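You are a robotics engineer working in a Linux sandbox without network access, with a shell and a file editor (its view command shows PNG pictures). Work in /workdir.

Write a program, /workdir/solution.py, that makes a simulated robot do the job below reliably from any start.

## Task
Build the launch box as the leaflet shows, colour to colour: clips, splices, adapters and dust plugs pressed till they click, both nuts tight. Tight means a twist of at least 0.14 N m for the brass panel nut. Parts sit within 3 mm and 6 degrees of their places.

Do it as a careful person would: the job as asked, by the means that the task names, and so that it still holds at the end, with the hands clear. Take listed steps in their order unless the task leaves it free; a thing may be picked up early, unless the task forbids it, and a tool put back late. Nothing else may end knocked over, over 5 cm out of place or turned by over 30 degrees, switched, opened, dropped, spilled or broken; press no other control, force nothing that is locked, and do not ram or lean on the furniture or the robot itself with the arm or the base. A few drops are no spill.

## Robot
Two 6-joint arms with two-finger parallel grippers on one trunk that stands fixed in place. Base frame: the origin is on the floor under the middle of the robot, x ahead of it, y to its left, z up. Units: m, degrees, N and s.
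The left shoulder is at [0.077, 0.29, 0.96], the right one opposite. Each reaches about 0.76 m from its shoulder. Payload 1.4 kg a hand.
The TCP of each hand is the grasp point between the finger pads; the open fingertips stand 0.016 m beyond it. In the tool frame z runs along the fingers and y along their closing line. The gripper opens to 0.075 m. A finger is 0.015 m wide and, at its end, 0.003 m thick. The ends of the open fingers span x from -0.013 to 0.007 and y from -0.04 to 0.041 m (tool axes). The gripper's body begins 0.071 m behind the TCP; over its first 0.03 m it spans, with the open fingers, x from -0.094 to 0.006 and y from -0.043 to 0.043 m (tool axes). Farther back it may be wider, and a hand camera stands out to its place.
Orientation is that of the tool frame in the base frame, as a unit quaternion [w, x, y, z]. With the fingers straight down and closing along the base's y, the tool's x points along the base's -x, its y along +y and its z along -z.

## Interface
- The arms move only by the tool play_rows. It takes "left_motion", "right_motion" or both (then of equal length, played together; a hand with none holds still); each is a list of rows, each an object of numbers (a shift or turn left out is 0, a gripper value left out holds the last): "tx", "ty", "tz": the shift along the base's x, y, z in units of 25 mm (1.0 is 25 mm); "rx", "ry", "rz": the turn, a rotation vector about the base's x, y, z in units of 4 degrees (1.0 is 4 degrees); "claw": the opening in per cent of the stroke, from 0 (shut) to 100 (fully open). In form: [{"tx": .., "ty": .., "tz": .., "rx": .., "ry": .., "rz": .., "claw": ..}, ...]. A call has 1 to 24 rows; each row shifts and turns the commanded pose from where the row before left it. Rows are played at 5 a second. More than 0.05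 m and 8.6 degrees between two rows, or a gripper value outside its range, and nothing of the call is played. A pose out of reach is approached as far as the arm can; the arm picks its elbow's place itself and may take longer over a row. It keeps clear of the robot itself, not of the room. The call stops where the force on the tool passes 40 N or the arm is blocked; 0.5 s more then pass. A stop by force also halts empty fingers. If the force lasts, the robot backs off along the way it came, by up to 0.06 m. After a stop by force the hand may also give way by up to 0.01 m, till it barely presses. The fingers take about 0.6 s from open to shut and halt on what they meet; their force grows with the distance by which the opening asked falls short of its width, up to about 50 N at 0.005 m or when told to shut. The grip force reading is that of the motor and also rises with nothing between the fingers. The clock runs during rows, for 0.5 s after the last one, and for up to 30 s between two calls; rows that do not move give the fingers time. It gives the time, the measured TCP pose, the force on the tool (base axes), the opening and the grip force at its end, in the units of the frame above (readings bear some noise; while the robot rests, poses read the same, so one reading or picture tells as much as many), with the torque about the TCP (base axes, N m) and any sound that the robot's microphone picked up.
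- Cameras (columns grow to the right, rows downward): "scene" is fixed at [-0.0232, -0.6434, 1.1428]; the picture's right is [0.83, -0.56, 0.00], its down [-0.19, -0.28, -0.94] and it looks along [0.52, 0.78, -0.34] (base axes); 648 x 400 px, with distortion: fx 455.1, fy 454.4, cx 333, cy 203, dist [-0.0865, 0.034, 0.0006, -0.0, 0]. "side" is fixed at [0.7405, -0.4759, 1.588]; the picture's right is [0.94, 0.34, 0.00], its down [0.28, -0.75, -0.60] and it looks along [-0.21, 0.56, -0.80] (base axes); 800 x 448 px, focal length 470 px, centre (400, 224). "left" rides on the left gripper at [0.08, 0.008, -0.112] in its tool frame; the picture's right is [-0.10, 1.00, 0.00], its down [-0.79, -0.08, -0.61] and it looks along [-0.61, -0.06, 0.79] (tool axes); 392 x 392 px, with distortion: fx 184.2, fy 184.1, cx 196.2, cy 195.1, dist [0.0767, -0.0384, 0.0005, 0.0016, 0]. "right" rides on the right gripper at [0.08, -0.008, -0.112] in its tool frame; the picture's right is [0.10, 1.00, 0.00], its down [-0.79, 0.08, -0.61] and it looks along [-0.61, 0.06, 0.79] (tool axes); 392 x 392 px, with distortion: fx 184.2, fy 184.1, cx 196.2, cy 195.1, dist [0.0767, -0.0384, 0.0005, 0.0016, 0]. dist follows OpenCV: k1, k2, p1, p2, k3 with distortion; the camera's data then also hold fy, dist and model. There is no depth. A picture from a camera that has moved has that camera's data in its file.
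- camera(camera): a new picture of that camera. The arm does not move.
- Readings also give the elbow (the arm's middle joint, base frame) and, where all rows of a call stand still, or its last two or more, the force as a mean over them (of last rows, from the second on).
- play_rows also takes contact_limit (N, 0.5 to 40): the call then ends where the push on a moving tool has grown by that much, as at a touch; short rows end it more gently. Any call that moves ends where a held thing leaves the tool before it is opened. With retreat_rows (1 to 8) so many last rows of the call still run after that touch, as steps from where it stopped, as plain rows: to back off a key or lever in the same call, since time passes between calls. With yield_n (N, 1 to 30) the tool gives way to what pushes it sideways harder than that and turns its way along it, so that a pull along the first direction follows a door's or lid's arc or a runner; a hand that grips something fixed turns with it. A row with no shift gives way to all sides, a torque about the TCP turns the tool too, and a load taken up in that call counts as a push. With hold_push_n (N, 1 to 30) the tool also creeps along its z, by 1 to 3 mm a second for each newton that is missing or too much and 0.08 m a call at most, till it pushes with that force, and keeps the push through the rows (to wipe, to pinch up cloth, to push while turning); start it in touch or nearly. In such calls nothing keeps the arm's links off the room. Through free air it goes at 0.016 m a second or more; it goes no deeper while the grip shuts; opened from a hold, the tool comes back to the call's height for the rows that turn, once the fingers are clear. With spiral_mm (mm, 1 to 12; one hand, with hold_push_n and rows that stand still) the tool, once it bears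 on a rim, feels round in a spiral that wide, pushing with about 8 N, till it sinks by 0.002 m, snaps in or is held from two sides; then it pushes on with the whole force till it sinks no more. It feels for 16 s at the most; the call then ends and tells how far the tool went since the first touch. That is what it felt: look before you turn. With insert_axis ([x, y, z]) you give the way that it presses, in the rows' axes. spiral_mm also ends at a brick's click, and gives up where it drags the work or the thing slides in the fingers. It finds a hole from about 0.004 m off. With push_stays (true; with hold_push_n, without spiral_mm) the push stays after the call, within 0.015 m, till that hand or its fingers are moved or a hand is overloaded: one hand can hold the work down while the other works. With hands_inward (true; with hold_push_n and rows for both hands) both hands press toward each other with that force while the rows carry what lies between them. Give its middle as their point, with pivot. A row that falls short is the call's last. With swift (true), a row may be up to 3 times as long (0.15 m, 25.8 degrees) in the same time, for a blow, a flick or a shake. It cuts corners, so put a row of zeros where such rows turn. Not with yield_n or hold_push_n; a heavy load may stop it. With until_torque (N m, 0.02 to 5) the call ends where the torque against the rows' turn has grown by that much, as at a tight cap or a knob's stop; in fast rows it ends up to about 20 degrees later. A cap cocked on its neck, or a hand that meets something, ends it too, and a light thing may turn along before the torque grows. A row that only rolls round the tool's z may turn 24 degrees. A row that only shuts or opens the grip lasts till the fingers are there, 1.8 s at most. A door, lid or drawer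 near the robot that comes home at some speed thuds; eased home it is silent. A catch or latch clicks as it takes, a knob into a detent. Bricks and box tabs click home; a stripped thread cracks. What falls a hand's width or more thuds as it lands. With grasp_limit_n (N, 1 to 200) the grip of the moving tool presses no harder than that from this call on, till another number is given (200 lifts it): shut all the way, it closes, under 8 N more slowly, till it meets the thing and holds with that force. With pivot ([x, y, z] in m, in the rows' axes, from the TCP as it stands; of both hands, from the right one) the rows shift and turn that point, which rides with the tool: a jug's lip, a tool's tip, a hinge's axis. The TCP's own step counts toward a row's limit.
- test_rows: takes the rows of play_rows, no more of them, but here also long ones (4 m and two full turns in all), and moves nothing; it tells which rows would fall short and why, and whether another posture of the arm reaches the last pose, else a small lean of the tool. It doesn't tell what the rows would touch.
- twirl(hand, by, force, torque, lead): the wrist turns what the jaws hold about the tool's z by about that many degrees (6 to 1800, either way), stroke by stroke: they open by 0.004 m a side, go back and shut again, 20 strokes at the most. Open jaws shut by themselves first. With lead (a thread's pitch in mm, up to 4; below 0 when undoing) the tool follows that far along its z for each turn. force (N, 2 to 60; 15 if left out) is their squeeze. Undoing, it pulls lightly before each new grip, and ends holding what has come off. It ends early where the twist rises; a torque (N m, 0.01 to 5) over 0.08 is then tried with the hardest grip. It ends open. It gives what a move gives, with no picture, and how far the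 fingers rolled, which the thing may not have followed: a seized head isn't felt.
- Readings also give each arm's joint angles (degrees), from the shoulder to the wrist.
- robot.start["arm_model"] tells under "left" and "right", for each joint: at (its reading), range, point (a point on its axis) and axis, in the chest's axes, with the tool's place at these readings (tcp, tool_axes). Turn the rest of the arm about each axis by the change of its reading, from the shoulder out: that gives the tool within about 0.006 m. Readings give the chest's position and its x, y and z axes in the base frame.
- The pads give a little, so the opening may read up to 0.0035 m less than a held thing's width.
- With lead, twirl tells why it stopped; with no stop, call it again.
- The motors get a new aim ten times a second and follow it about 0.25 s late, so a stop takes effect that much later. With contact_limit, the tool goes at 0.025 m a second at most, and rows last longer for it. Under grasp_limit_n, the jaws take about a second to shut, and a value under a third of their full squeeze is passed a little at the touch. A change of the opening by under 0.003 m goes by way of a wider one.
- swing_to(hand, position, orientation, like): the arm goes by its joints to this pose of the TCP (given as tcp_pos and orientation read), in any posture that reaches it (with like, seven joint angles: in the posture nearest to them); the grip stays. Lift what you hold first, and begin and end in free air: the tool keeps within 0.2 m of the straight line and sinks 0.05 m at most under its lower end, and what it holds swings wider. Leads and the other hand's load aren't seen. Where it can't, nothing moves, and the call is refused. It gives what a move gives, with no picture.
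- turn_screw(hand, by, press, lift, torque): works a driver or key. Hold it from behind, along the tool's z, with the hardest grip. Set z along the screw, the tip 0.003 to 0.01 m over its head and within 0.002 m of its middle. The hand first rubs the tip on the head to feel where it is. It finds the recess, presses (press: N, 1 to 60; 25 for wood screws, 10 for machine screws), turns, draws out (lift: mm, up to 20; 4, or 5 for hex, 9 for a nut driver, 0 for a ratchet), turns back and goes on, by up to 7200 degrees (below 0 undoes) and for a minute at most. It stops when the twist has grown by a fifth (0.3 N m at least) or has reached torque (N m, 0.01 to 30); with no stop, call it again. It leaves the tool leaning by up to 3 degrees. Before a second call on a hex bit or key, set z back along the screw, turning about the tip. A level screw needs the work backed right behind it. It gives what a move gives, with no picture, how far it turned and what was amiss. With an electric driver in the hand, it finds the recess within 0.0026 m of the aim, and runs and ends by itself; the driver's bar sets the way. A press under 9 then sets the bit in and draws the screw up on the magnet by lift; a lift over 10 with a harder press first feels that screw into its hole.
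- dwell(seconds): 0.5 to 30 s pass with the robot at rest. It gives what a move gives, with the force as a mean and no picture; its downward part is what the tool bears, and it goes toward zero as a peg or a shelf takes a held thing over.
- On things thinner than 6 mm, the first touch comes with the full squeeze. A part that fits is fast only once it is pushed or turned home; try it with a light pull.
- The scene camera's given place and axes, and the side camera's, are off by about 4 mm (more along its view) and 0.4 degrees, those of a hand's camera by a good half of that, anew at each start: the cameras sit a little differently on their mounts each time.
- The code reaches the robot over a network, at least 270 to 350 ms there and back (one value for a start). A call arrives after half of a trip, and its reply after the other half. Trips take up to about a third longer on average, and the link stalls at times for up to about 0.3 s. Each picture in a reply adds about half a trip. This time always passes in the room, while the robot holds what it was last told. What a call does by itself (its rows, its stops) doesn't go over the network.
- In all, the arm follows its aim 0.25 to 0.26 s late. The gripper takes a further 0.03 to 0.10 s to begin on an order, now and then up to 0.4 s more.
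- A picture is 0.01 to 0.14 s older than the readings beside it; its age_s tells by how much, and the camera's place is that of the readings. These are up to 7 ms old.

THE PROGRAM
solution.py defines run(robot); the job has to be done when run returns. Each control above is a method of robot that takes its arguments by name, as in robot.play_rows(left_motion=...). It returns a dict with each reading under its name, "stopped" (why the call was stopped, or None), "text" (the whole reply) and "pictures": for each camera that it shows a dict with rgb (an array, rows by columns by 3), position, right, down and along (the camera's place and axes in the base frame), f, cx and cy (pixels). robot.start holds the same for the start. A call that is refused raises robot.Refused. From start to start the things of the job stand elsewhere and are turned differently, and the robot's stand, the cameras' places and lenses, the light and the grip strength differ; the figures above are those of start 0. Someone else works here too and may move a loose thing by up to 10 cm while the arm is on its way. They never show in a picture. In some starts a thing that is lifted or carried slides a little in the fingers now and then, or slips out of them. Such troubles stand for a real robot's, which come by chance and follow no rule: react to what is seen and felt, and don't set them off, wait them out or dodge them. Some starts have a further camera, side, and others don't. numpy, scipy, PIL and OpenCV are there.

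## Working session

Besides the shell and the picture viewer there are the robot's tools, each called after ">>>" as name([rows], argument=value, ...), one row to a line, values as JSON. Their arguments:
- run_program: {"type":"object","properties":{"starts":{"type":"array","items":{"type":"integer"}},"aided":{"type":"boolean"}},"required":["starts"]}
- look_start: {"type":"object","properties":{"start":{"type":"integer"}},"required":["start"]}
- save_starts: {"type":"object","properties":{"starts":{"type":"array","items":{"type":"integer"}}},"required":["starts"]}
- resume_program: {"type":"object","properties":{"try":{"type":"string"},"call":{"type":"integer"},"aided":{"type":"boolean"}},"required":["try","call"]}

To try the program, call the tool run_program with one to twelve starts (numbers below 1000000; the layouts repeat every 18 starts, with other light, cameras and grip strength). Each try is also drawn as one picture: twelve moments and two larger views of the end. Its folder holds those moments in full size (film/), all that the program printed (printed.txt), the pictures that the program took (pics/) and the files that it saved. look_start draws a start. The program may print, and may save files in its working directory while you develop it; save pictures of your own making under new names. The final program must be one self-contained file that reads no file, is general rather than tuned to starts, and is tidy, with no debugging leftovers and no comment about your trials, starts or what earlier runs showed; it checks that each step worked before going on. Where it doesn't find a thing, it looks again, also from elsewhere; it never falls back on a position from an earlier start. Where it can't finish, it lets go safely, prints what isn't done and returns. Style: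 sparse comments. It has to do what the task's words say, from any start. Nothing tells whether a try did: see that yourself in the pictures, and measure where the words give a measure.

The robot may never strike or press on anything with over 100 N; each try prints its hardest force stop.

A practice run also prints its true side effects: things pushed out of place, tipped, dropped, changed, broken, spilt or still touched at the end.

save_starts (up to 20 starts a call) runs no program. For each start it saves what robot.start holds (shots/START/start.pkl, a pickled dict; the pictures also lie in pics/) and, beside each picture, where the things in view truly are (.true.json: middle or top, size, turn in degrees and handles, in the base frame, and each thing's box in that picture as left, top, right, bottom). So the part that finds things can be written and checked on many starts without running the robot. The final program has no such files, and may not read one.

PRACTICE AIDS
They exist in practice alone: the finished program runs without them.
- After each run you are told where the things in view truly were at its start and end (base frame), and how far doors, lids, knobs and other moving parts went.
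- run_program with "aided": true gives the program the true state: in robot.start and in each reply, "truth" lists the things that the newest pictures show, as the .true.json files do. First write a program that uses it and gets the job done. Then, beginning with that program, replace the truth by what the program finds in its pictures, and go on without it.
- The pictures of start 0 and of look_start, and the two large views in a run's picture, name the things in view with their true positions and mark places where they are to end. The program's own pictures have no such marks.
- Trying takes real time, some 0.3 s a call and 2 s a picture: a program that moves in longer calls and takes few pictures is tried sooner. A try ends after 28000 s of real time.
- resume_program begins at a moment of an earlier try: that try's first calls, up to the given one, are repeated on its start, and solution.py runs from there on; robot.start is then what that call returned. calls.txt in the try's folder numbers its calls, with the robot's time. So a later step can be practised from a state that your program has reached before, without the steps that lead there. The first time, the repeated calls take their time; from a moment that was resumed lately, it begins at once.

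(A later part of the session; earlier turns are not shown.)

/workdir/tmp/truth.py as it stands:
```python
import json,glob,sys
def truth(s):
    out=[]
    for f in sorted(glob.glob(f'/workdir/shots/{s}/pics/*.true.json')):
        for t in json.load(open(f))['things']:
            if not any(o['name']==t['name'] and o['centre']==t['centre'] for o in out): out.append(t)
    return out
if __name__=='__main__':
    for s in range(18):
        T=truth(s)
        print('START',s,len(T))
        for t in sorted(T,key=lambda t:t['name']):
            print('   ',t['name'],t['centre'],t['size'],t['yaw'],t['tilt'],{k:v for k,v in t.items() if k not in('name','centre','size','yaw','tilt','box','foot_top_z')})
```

View /workdir/tmp/a.png

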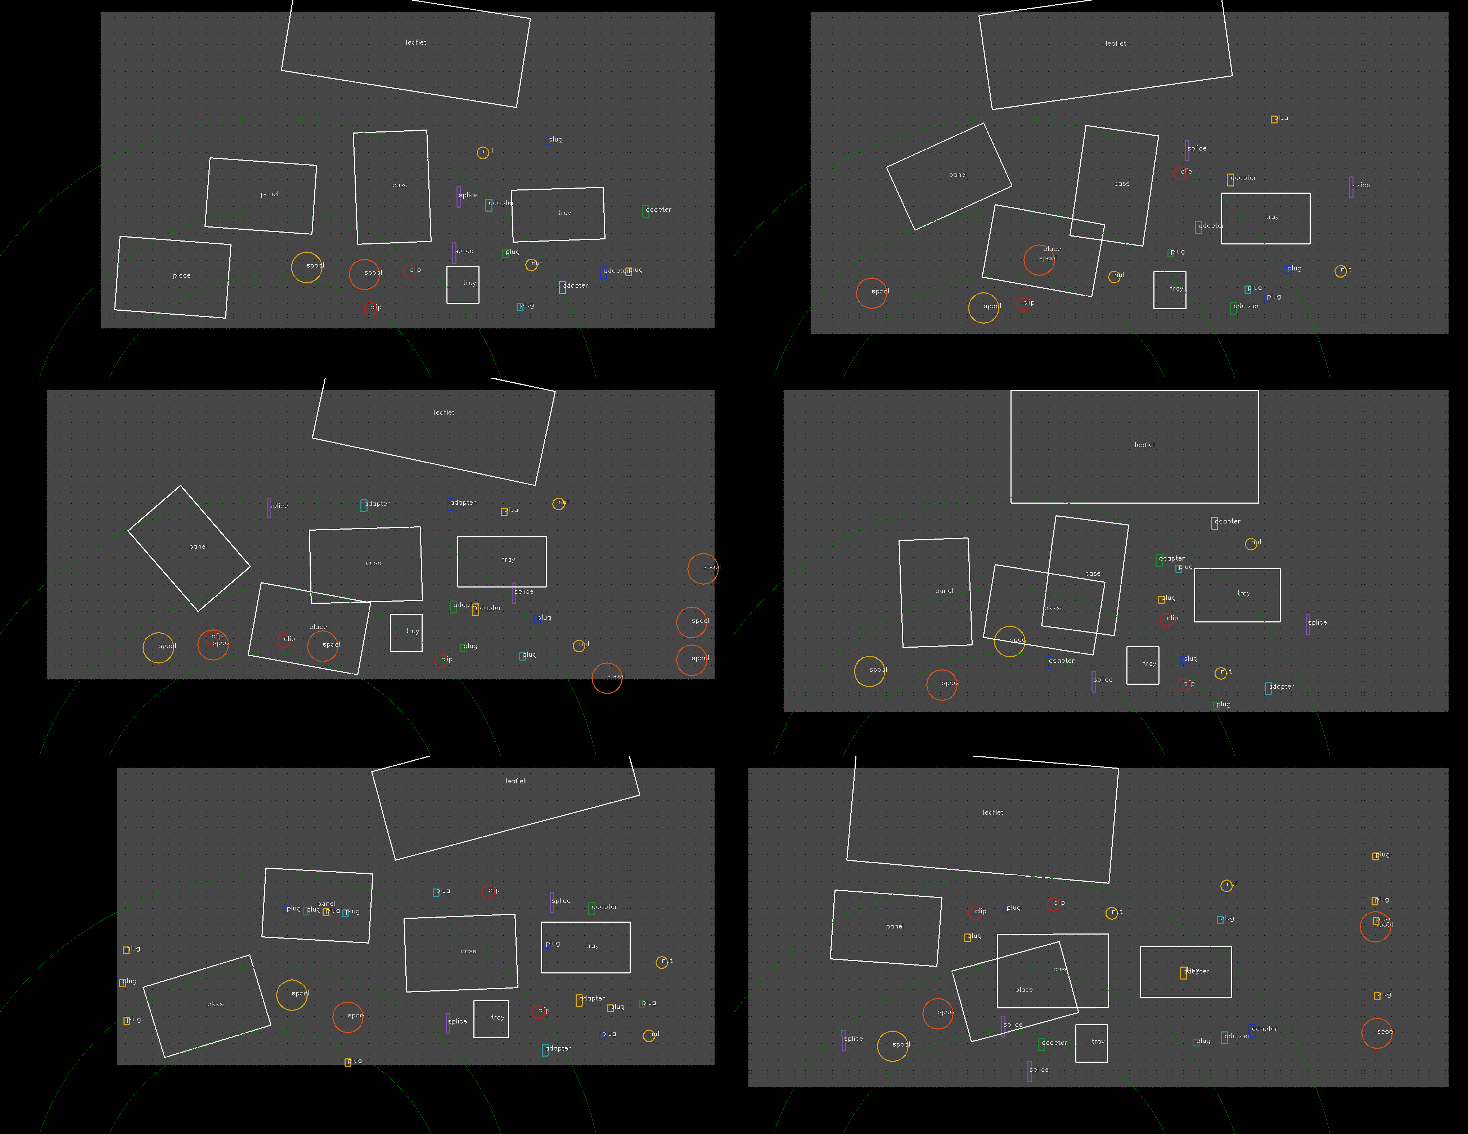

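```bash
cd /workdir && ls && wc -l src/*.py tmp/dev.py tmp/w.py tmp/fake.py && cat mk.sh
```

```text
__pycache__
mk.sh
old
pics
runs
shots
solution.py
src
start0
tmp
   188 src/a_geom.py
   457 src/b_vision.py
   353 src/c_arm.py
   381 src/d_world.py
   324 src/e_plan.py
   539 src/g_job.py
    26 tmp/dev.py
    82 tmp/w.py
   167 tmp/fake.py
  2517 total
#!/bin/bash
# usage: mk.sh extra files...
cd /workdir; python3 - "$@" <<'P'
import sys,glob
fs=sorted(glob.glob('src/[a-h]_*.py'))+sys.argv[1:]
open('solution.py','w').write('\n\n\n'.join(open(f).read().strip('\n') for f in fs)+'\n')
P
python3 -m py_compile solution.py && wc -l solution.py
```

```bash
cd /workdir && cat src/g_job.py
```

```text
# ---------------------------------------------------------------- the job

NEWTONS = dict(case=6.0, panel=2.0)
CLOSE_UP, OVERVIEW = (0.18, 0.22, 0.27, 0.32), (0.28, 0.32)
POISE = 7 * MM
FINE = dict(joints=(0, 3, 4, 5), later=(1,))


def tolerances(shift, tilt, yaw):
    return 1 / np.r_[[shift * MM] * 3, rad([tilt, tilt, yaw])]


class Job:
    """The left arm fits all parts; the right one brings those that lie out of its reach."""

    def __init__(self, robot):
        self.rig, self.bench = Rig(), Bench()
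        self.left, self.right = Arm(robot, 'left', self.rig), Arm(robot, 'right', self.rig)
        self.active = None
        self.rng = np.random.default_rng(0)

    # ------------------------------------------------------------ moving about and looking

    def park(self, arm):
        rest = READY - FREE[0] * SIGN[arm.side] * rad(50)
        arm.sweep(route(self.bench, arm, arm.tool_at(rest, 0), STROKE), STROKE)

    def travel(self, arm, goal, opening=None):
        if self.active is not arm:
            self.park(self.left if arm is self.right else self.right)
            self.active = arm
        stops = route(self.bench, arm, goal, max(arm.width, opening or 0))
        sag = (arm.lag - arm.stiction)[:, 0]
        arm.sweep([q + sag for q in stops], opening, 0.03 if arm.load else 0.045)

    def look_at(self, arm, target, distances=CLOSE_UP, unlike=None):
        for T in viewpoints(self.bench, arm, target, distances, unlike):
            self.travel(arm, T, STROKE)
            return arm.look()
        return None

    def arms_for(self, X):
        return sorted((self.left, self.right), key=lambda a: norm(X - a.base) - 0.1 * (a is self.left and norm(X - a.base) < 0.62))

    def scan(self, arm):
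        """Views that between them show the arm's side of the table twice."""
        X = CELLS[::4, ::4].reshape(-1, 3)
        X = X[(abs(X[:, 0] - 0.52) < 0.23) & (abs(X[:, 1] - 0.13) < 0.55) & (SIGN[arm.side] * (X[:, 1] - 0.04) < 0)]
        need, near = np.full(len(X), 2), np.exp(-(norm(X[:, None] - X, axis=2) / 0.1) ** 2)
        for _ in range(14):
            gain = (need > 0) * (near @ np.maximum(need, 0))
            if gain.max() < 5:
                return
            target = X[gain.argmax()]
            view = self.look_at(arm, target, OVERVIEW)
            need[norm(X - target, axis=1) < 0.03] = 0
            if view:
                yield view
                eye, view.hidden = view.T[:3, 3], grown(view.hand, 10)
                need -= view.shows(view.pixel(X), 12) & (norm(X - eye, axis=1) < 0.38) & self.bench.open_to(eye, X, 0.02)

    def calibrate(self, arm, count):
        views, taken = [], 0
        for _ in range(3):
            for T in calibration_poses(arm, self.bench.case.centre, max(count - taken, 2), self.rng):
                self.travel(arm, T, STROKE)
                views.append(arm.look())
                taken += self.bench.calibrate(views[-1])
            if taken >= count - 1:
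                return views
        raise Trouble(f'the {arm.side} hand does not see the case well')

    def survey(self):
        bench, views = self.bench, []
        for arm in (self.left, self.right):
            for view in self.scan(arm):
                bench.calibrate(view)
                views.append(view)
            if bench.case.local is not None:
                views += self.calibrate(arm, 7)
        if len(bench.frames) < 2:
            raise Trouble('the case or the panel is not to be seen')
        for view in views:
            view.arm.locate(view)
        for frame in bench.frames:
            frame.put(self.rig.place(frame.kind))
        bench.chart(views)
        for view in views:
            bench.notice(view)

    def search(self):
        """Looks over the whole table again."""
        self.bench.strays = []
        for arm in (self.left, self.right):
            for view in self.scan(arm):
                for frame in self.bench.frames[1 if self.bench.shut else 0:]:
                    self.bench.track(view, frame, least=200)
                self.bench.notice(view)

    def locate(self, frame):
        for attempt in range(2):
            arm, view = self.arms_for(frame.centre)[0], None
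            for _ in range(2):
                view = self.look_at(arm, frame.centre + UP * frame.form.size[2] / 2, (0.22, 0.27, 0.32), view)
                if view and self.bench.track(view, frame) is not None:
                    self.bench.notice(view)
                    return
            self.search()
        raise Trouble(f'the {frame.kind} is not to be seen')

    def inspect(self, part):
        """Takes two close looks at a part and its neighbours; forgets it if it is not there."""
        bench, centre = self.bench, part.centre
        for arm in self.arms_for(centre):
            first = self.look_at(arm, centre)
            second = first and self.look_at(arm, centre, unlike=first)
            if second:
                for view in (first, second):
                    bench.notice(view)
                if part in bench.parts and bench.identify(part, [first, second]):
                    for other in bench.loose:
                        if not other.known and other.spacing(part.centre) < part.girth + 0.035:
                            bench.identify(other, [first, second])
                    return True
                break
        if part in bench.parts:
            bench.parts.remove(part)
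            if second and bench.blob_of(second, part):
                bench.strays.append((part.hue, centre))
        return False

    def find(self, step):
        bench = self.bench
        if step.kind == 'panel':
            self.locate(bench.panel)
            return bench.panel
        for searches in range(3):
            if searches:
                bench.parts = [p for p in bench.parts if p.on or p.hue != step.hue]
                self.search()
            for _ in range(8):
                likely = [p for p in bench.loose if p.hue == step.hue and p.doubt(step.kind) < 4 + 2 * searches]
                if not likely:
                    break
                part = min(likely, key=lambda p: p.doubt(step.kind) + 3 * norm(p.centre - self.left.base))
                if self.inspect(part) and part.kind == step.kind:
                    return part
        raise Trouble(f'no loose {step.kind} of that colour is to be seen')

    # ------------------------------------------------------------ picking and placing

    def lower(self, arm, goal):
        """From poised to the goal; returns how far above it the hand has stayed."""
        arm.settle(goal, weight=tolerances(0.7, 1.5, 2), tolerance=1.3, tries=3, **FINE)
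        for _ in range(3):
            height = arm.tool[2, 3] - goal[2, 3]
            if height > 0.9 * MM:
                arm.dip(height - 0.2 * MM)
        return arm.tool[2, 3] - goal[2, 3]

    def sight(self, arm, thing):
        """Corrects a thing's pose by a new look, which must show it about where it was."""
        before, view = thing.T, arm.look()
        if thing.kind in SHAPE:
            seen = self.bench.refit(view, thing)
        else:
            seen = self.bench.track(view, thing, least=60) is not None
        if not seen or apart(before, thing.T, 0.012, 15) > 1:
            if not thing.held:
                self.bench.notice(view)
            raise Trouble(f'the {thing.kind} is not where it was')

    def rise(self, arm, height=0.035):
        arm.glide(shifted(arm.tool, UP * height), free_air=False)
        arm.clear = True

    def take(self, arm, thing, grasp):
        approach = inv(thing.T) @ grasp.tool
        over = thing.hull[:, 2].max() + 0.018 - apply(grasp.tool, [0, 0, TIP])[2]
        self.travel(arm, arm.above(grasp.tool, over) if arm.strain(shifted(grasp.tool, UP * over)) == np.inf
                    else shifted(grasp.tool, UP * over), grasp.opening)
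        self.sight(arm, thing)
        goal = thing.T @ approach
        if abs(gap(arm.tool, goal)[:3] @ goal[:3, 1]) > 2.5 * MM:
            arm.glide(shifted(goal, UP * over))
        arm.glide(arm.above(goal, POISE))
        self.sight(arm, thing)
        thing.failed.append(grasp.tool)
        if self.lower(arm, thing.T @ approach) > 3 * MM:
            raise Trouble(f'the fingers do not get down beside the {thing.kind}')
        arm.relax()
        arm.grip(0, grasp_limit_n=35 if thing.kind in SHAPE else 200)
        if arm.width < max(0.5 * grasp.width, grasp.width - 6 * MM):
            raise Trouble(f'the fingers have missed the {thing.kind}')
        view = arm.look()
        if thing.kind in SHAPE:
            thing.put(pinched(thing, arm.tool, grasp.grip))
            self.bench.refit(view, thing)
        else:
            self.bench.track(view, thing, least=60, search=False)
        thing.local, thing.on, thing.failed = inv(arm.tool) @ thing.T, arm, []
        thing.taken = self.in_hand(view, thing) if thing.kind in SHAPE else None
        arm.load, arm.weight, arm.held_width = thing, NEWTONS.get(thing.kind, 0.0), arm.width
        self.rise(arm)
        self.feel(arm)

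    def feel(self, arm):
        if arm.width < 0.5 * arm.held_width:
            raise Trouble(f'the {arm.load.kind} has slipped out')

    def release(self, arm, on=None, local=None):
        """Opens the hand and lifts it off; the load stays where it is, or in its seat on a frame."""
        thing = arm.load
        thing.local, thing.on = thing.T if on is None else local, on
        arm.load, arm.weight = None, 0.0
        arm.relax()
        arm.grip(min(arm.width + (0.008 if on else 0.012), STROKE))
        self.rise(arm)

    def in_hand(self, view, part):
        """The held part's pose in the tool's frame as the view has it, or None."""
        kept = part.local
        seen = self.bench.refit(view, part, rise=3, turns=[view.tool[:3, 1]])
        found, part.local = part.local, kept
        return found if seen else None

    def slid(self, arm):
        """Looks whether the held part has moved in the fingers since it was taken, and allows for it."""
        view, part = arm.look(), arm.load
        now = self.in_hand(view, part)
        if now is None or part.taken is None:
            return view, now is None
        middle = pose(p=part.form.middle)
        if apart(part.taken @ middle, now @ middle, 1.2 * MM, 6) < 1:
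            return view, False
        part.local, part.taken = now @ inv(part.taken) @ part.local, now
        return view, True

    def set_down(self, arm, goal):
        bench, thing = self.bench, arm.load
        tool = goal @ inv(thing.local)
        self.travel(arm, shifted(tool, UP * 0.04))
        self.feel(arm)
        bench.notice(self.slid(arm)[0] if thing.kind in SHAPE else arm.look())
        footprint = apply(goal, outline(thing))
        if any(t.spacing(footprint).min() < 4 * MM for t in bench.loose):
            raise Trouble(f'the place for the {thing.kind} is not free')
        tool = shifted(tool, UP * (TABLE - apply(tool @ thing.local, thing.form.hull)[:, 2].min()))
        arm.glide(arm.above(tool, POISE), free_air=not arm.weight)
        if arm.weight:
            arm.weight = 0.0
            arm.glide(tool, free_air=False)
        self.lower(arm, shifted(tool, -UP * 0.7 * MM))
        self.release(arm)
        if tilt_of(thing.T) < rad(25):
            thing.put(flat(*thing.T[:2, 3], yaw_of(thing.T)))

    def make_way(self, thing, grasp):
        """Moves a part that lies on the thing or hinders the grasp; tells whether there was one."""
        riders = [p for p in self.bench.loose if p is not thing and p.known and p.lift > thing.lift + 4 * MM
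                  and clearance(p.centre[None] - UP * (p.centre[2] - TABLE - p.lift), thing, 0.01) < 6 * MM]
        other = riders[0] if riders else grasp.blocker
        if other and self.inspect(other):
            self.shift(other, aside=True, patient=False)
        return other is not None

    def shift(self, thing, aside=False, patient=True):
        """Sets a thing down where the left arm can work with it; a patient shift first clears the way."""
        bench = self.bench
        holds = [(arm, g) for arm in (self.left, self.right) for g in grasps(bench, arm, thing, 40)]
        move = transfer(bench, self.left, holds, thing, self.rng, aside)
        if patient and self.make_way(thing, move.grasp):
            return
        if thing.kind not in SHAPE:
            approach = inv(thing.T) @ move.grasp.tool
            self.clear(Thing('place', T=move.goal, form=thing.form), thing)
            move = move._replace(grasp=move.grasp._replace(tool=thing.T @ approach))
        self.take(move.arm, thing, move.grasp)
        self.set_down(move.arm, move.goal)

    def clear(self, place, owner):
        bench = self.bench
        bench.reserved.append(place)
        try:
            for _ in range(12):
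                blocking = [t for t in bench.loose + [bench.panel] if t is not owner
                            and place.spacing(apply(t.T, outline(t))).min() < 0.012]
                if not blocking:
                    return
                if blocking[0] is bench.panel:
                    self.locate(bench.panel)
                if blocking[0] is bench.panel or self.inspect(blocking[0]):
                    self.shift(blocking[0], aside=True)
            raise Trouble(f'no place can be cleared for the {owner.kind}')
        finally:
            bench.reserved.remove(place)

    def case_at_hand(self):
        seats = apply(self.bench.case.T, [s.seat[:3, 3] for s in STEPS])
        reach = norm((seats - self.left.base)[:, :2], axis=1)
        return reach.min() > 0.325 and reach.max() < 0.465

    def bring_case(self):
        bench = self.bench
        for _ in range(3):
            self.locate(bench.case)
            if self.case_at_hand():
                for frame in bench.frames:
                    self.rig.reset(frame.kind, frame.T)
                for view in self.calibrate(self.left, 5):
                    bench.notice(view)
                return
            self.shift(bench.case)
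        raise Trouble('the case does not get within reach')

    def fetch(self, step):
        """Gets the step's part into the left hand, held so that it can go into its seat."""
        bench, arm = self.bench, self.left
        for _ in range(7):
            thing = self.find(step)
            grasp = direct(bench, arm, thing, step)
            if grasp is None:
                self.shift(thing)
            elif not self.make_way(thing, grasp):
                if thing is bench.panel:
                    self.travel(arm, shifted(bench.case.T @ step.seat @ inv(grasp.grip), UP * 0.035), STROKE)
                    self.seat_frame(bench.case)
                return self.take(arm, thing, grasp)
        raise Trouble(f'the {step.kind} does not get within reach')

    # ------------------------------------------------------------ fitting

    def seat_frame(self, frame, view=None):
        """The pose of case or panel as the left hand sees it from where it is."""
        arm = self.left
        if arm.load is self.bench.panel:
            M, score, _ = self.bench.spot(view or arm.look(), arm.load, [3 * MM] * 3 + [rad(3)] * 3, 60, False)
            if score < 0.58:
                raise Trouble('the panel has moved in the fingers')
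            arm.load.local = arm.mount() @ M
            return frame.T
        before = frame.T
        F = self.bench.track(view or arm.look(), frame, least=60)
        if F is None or apart(before, F, 0.02, 12) > 1:
            raise Trouble(f'the {frame.kind} is not where it was')
        return F

    def fit(self, step):
        """Feels for the seat with light touches, guided by the camera, and sends the part home."""
        arm, frame = self.left, getattr(self.bench, step.frame)
        thing, entry = arm.load, ENTRY[step.kind] * MM
        seat = seating(self.bench, arm, step, thing.local, arm.width)[1]
        if seat is None:
            raise Trouble(f'the seat of the {step.kind} is out of reach')
        mouth = shifted(seat, UP * entry)
        over = max(0.02, TABLE + 0.064 - (frame.T @ mouth)[2, 3])
        self.travel(arm, shifted(frame.T @ mouth, UP * over) @ inv(thing.local))
        self.feel(arm)
        view, slid = self.slid(arm) if thing.kind in SHAPE else (None, False)
        if slid:
            raise Trouble(f'the {step.kind} has moved in the fingers')
        F = self.seat_frame(frame, view)
        if over > 0.025:
            arm.glide(shifted(F @ mouth, UP * over) @ inv(thing.local))
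        weight = tolerances(0.35, *((1.0, 0.25) if thing.kind == 'panel' else (1.3, 15 if thing.form.lathed else 1.2)))
        touches, clicks, poised = [], arm.clicks, False
        for _ in range(14):
            tried = [(T @ thing.local - mouth)[:2, 3] / MM for T in touches]
            aim = shifted(mouth, np.r_[next_offset(tried, PLAY[step.kind]), 0] * MM)
            if not poised:
                arm.glide(arm.above(F @ aim @ inv(thing.local), POISE))
                F = self.seat_frame(frame)
            arm.settle(F @ aim, thing.local, weight, 1.0, 4, **FINE)
            arm.dip(thing.T[2, 3] - (F @ aim)[2, 3] + (0.012 if arm.weight else 0.007), thing.local)
            F = self.seat_frame(frame)
            touches.append(inv(F) @ arm.tool)
            sunk = (mouth - touches[-1] @ thing.local)[2, 3]
            self.touched(step, aim, mouth, touches, sunk)
            if self.send_home(step, F @ seat, sunk, len(touches), clicks):
                return self.release(arm, frame, seat) if step.kind != 'nut' else self.tighten(frame, seat)
            self.feel(arm)
            poised = self.back_off(F @ mouth)
            if abs(sunk) < 2.5 * MM and len(touches) == 1 and thing.kind in SHAPE and thing.kind != 'splice':
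                ray = unit(thing.local[:3, 3] - arm.camera[:3, 3])
                thing.local = shifted(thing.local, -0.7 * sunk * ray / ray[2])
        raise Trouble(f'the {step.kind} does not go in')

    def touched(self, *a):
        pass

    def back_off(self, mouth):
        """Lifts the part off its seat; tells whether it is still poised over it."""
        arm = self.left
        for _ in range(3):
            height = arm.load.T[2, 3] - mouth[2, 3]
            if height < 3.5 * MM:
                arm.dip(height - 0.8 * POISE, arm.load.local)
        return norm(arm.correction(mouth, arm.load.local, tolerances(1, 1, 90), (), (1,))[1] / [4 * MM, 4 * MM, 1, 0.04, 0.04, 9]) < 1

    def holds_fast(self):
        """Tries the held part with a light pull."""
        arm = self.left
        arm.relax()
        before = arm.tool[2, 3]
        arm.dip(-6 * MM, arm.load.local)
        fast = arm.tool[2, 3] - before < 2.5 * MM
        if fast:
            arm.relax()
        return fast

    def send_home(self, step, seat, sunk, touches, clicks):
        arm, thing = self.left, self.left.load

        def short():
            return thing.T[2, 3] - seat[2, 3]

        if step.kind == 'nut':
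            start = shifted(arm.tool, -UP * 4 * MM)
            axis = thing.T[:3, 3]
            arm.roll(start, -STROKE_ANGLE, axis)
            if self.holds_fast():
                return True
            arm.roll(shifted(turned(start, -UP * STROKE_ANGLE, axis), UP * 0.014), STROKE_ANGLE, axis)
            return False
        if step.kind in ('spool', 'panel'):
            if sunk > 2.5 * MM:
                arm.weight = 0.0
                arm.glide(shifted(arm.tool, -UP * short()), free_air=False)
                arm.weight = NEWTONS.get(step.kind, 0.0)
            return short() < (2 * MM if step.kind == 'panel' else 0.012)
        if sunk > 2 * MM or step.kind in ('clip', 'splice') and (touches < 5 or sunk > MM):
            for force in (15, 25):
                if arm.clicks == clicks and (force == 15 or short() < 0.6 * ENTRY[step.kind] * MM + MM):
                    arm.push(force)
            arm.relax()
            return arm.clicks > clicks or short() < 2.5 * MM and self.holds_fast()
        return arm.clicks > clicks

    def tighten(self, frame, seat):
        """Runs the started nut down, stroke by stroke, till two strokes in a row meet a firm twist."""
        arm, nut = self.left, self.left.load
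        F, tool = frame.T, arm.tool
        nut.local, nut.on, arm.load = shifted(seat, UP * 3 * MM), frame, None
        firm, yaw, angle = 0, bearing(-tool[:3, 0]) + STROKE_ANGLE, STROKE_ANGLE
        try:
            for _ in range(24):
                axis = (F @ seat)[:3, 3]
                start = hand_at(axis + UP * 8 * MM, yaw, 0)
                arm.relax()
                arm.grip(0.036)
                angle = (yaw - bearing(-arm.tool[:3, 0]) + 0.5) % (2 * np.pi) - 0.5
                arm.roll(turned(start, -UP * angle, axis), angle, axis, pace=0.12, swift=True)
                F = self.bench.track(arm.look(), frame, least=60, search=False)
                F = frame.T if F is None else F
                axis = (F @ seat)[:3, 3]
                start = hand_at(axis + UP * 8 * MM, yaw, 0)
                arm.settle(start, weight=tolerances(1, 2, 10), tries=2)
                arm.relax()
                arm.grip(0, grasp_limit_n=30)
                if arm.width < 0.016:
                    self.bench.parts.remove(nut)
                    raise Trouble('the nut has come off its stud')
                reply = arm.roll(start, -(rad(50) if firm else STROKE_ANGLE), axis, until_torque=0.18)
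                firm = firm + 1 if reply['stopped'] or abs(reply['left_torque'][2]) > 0.22 else 0
                if firm == 2:
                    nut.local = seat
                    return
            raise Trouble('the nut does not get tight')
        finally:
            arm.relax()
            arm.grip(0.036)
            self.rise(arm)

    def check_panel(self):
        bench, view = self.bench, self.left.look()
        M, score, _ = bench.spot(view, bench.panel, [5 * MM] * 3 + [rad(3)] * 3, 60, False)
        T = view.T @ M
        if score > 0.58 and apply(T, outline(bench.panel))[:, 2].max() > TABLE + (LEDGE + 4) * MM:
            bench.panel.on, bench.panel.local = None, flat(*T[:2, 3], yaw_of(T), T[2, 3])
            raise Trouble('the panel is not down on its ledges')

    # ------------------------------------------------------------ the whole

    def do(self, step):
        if not self.bench.shut and not self.case_at_hand():
            self.bring_case()
        self.fetch(step)
        self.fit(step)
        if step.kind == 'panel':
            self.check_panel()

    def recover(self):
        """Frees both hands, setting down what they hold."""
        for arm in (self.left, self.right):
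            thing = arm.load
            if thing:
                arm.grip(0)
                if arm.width < 0.5 * arm.held_width:
                    thing.local, thing.on = flat(*thing.T[:2, 3], yaw_of(thing.T)), None
                    arm.load, arm.weight = None, 0.0
                else:
                    self.rise(arm)
                    tool = arm.tool
                    grasp = Grasp(0, tool, thing.local, arm.width + 0.012, arm.width, None)
                    self.set_down(arm, transfer(self.bench, self.left, [(arm, grasp)], thing, self.rng).goal)
            if arm.tool[2, 3] < TABLE + 0.11 and not arm.clear:
                arm.relax()
                arm.grip(min(max(arm.width + 0.008, 0.02), STROKE))
                self.rise(arm)

    def persist(self, action, *arguments):
        for tries_left in range(7, -1, -1):
            try:
                self.recover()
                return action(*arguments)
            except Trouble as trouble:
                print(f'Trying again: {trouble}.' if tries_left else f'Giving up: {trouble}.')
                if not tries_left:
                    raise

    def withdraw(self):
        for arm in (self.left, self.right):
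            self.park(arm)

    def build(self):
        todo = list(STEPS)
        try:
            self.persist(self.survey)
            self.persist(self.bring_case)
            while todo:
                self.persist(self.do, todo[0])
                todo.pop(0)
        except Trouble:
            print('Not done:', ', '.join(step.name for step in todo))
        self.persist(self.withdraw)


def run(robot):
    Job(robot).build()
```

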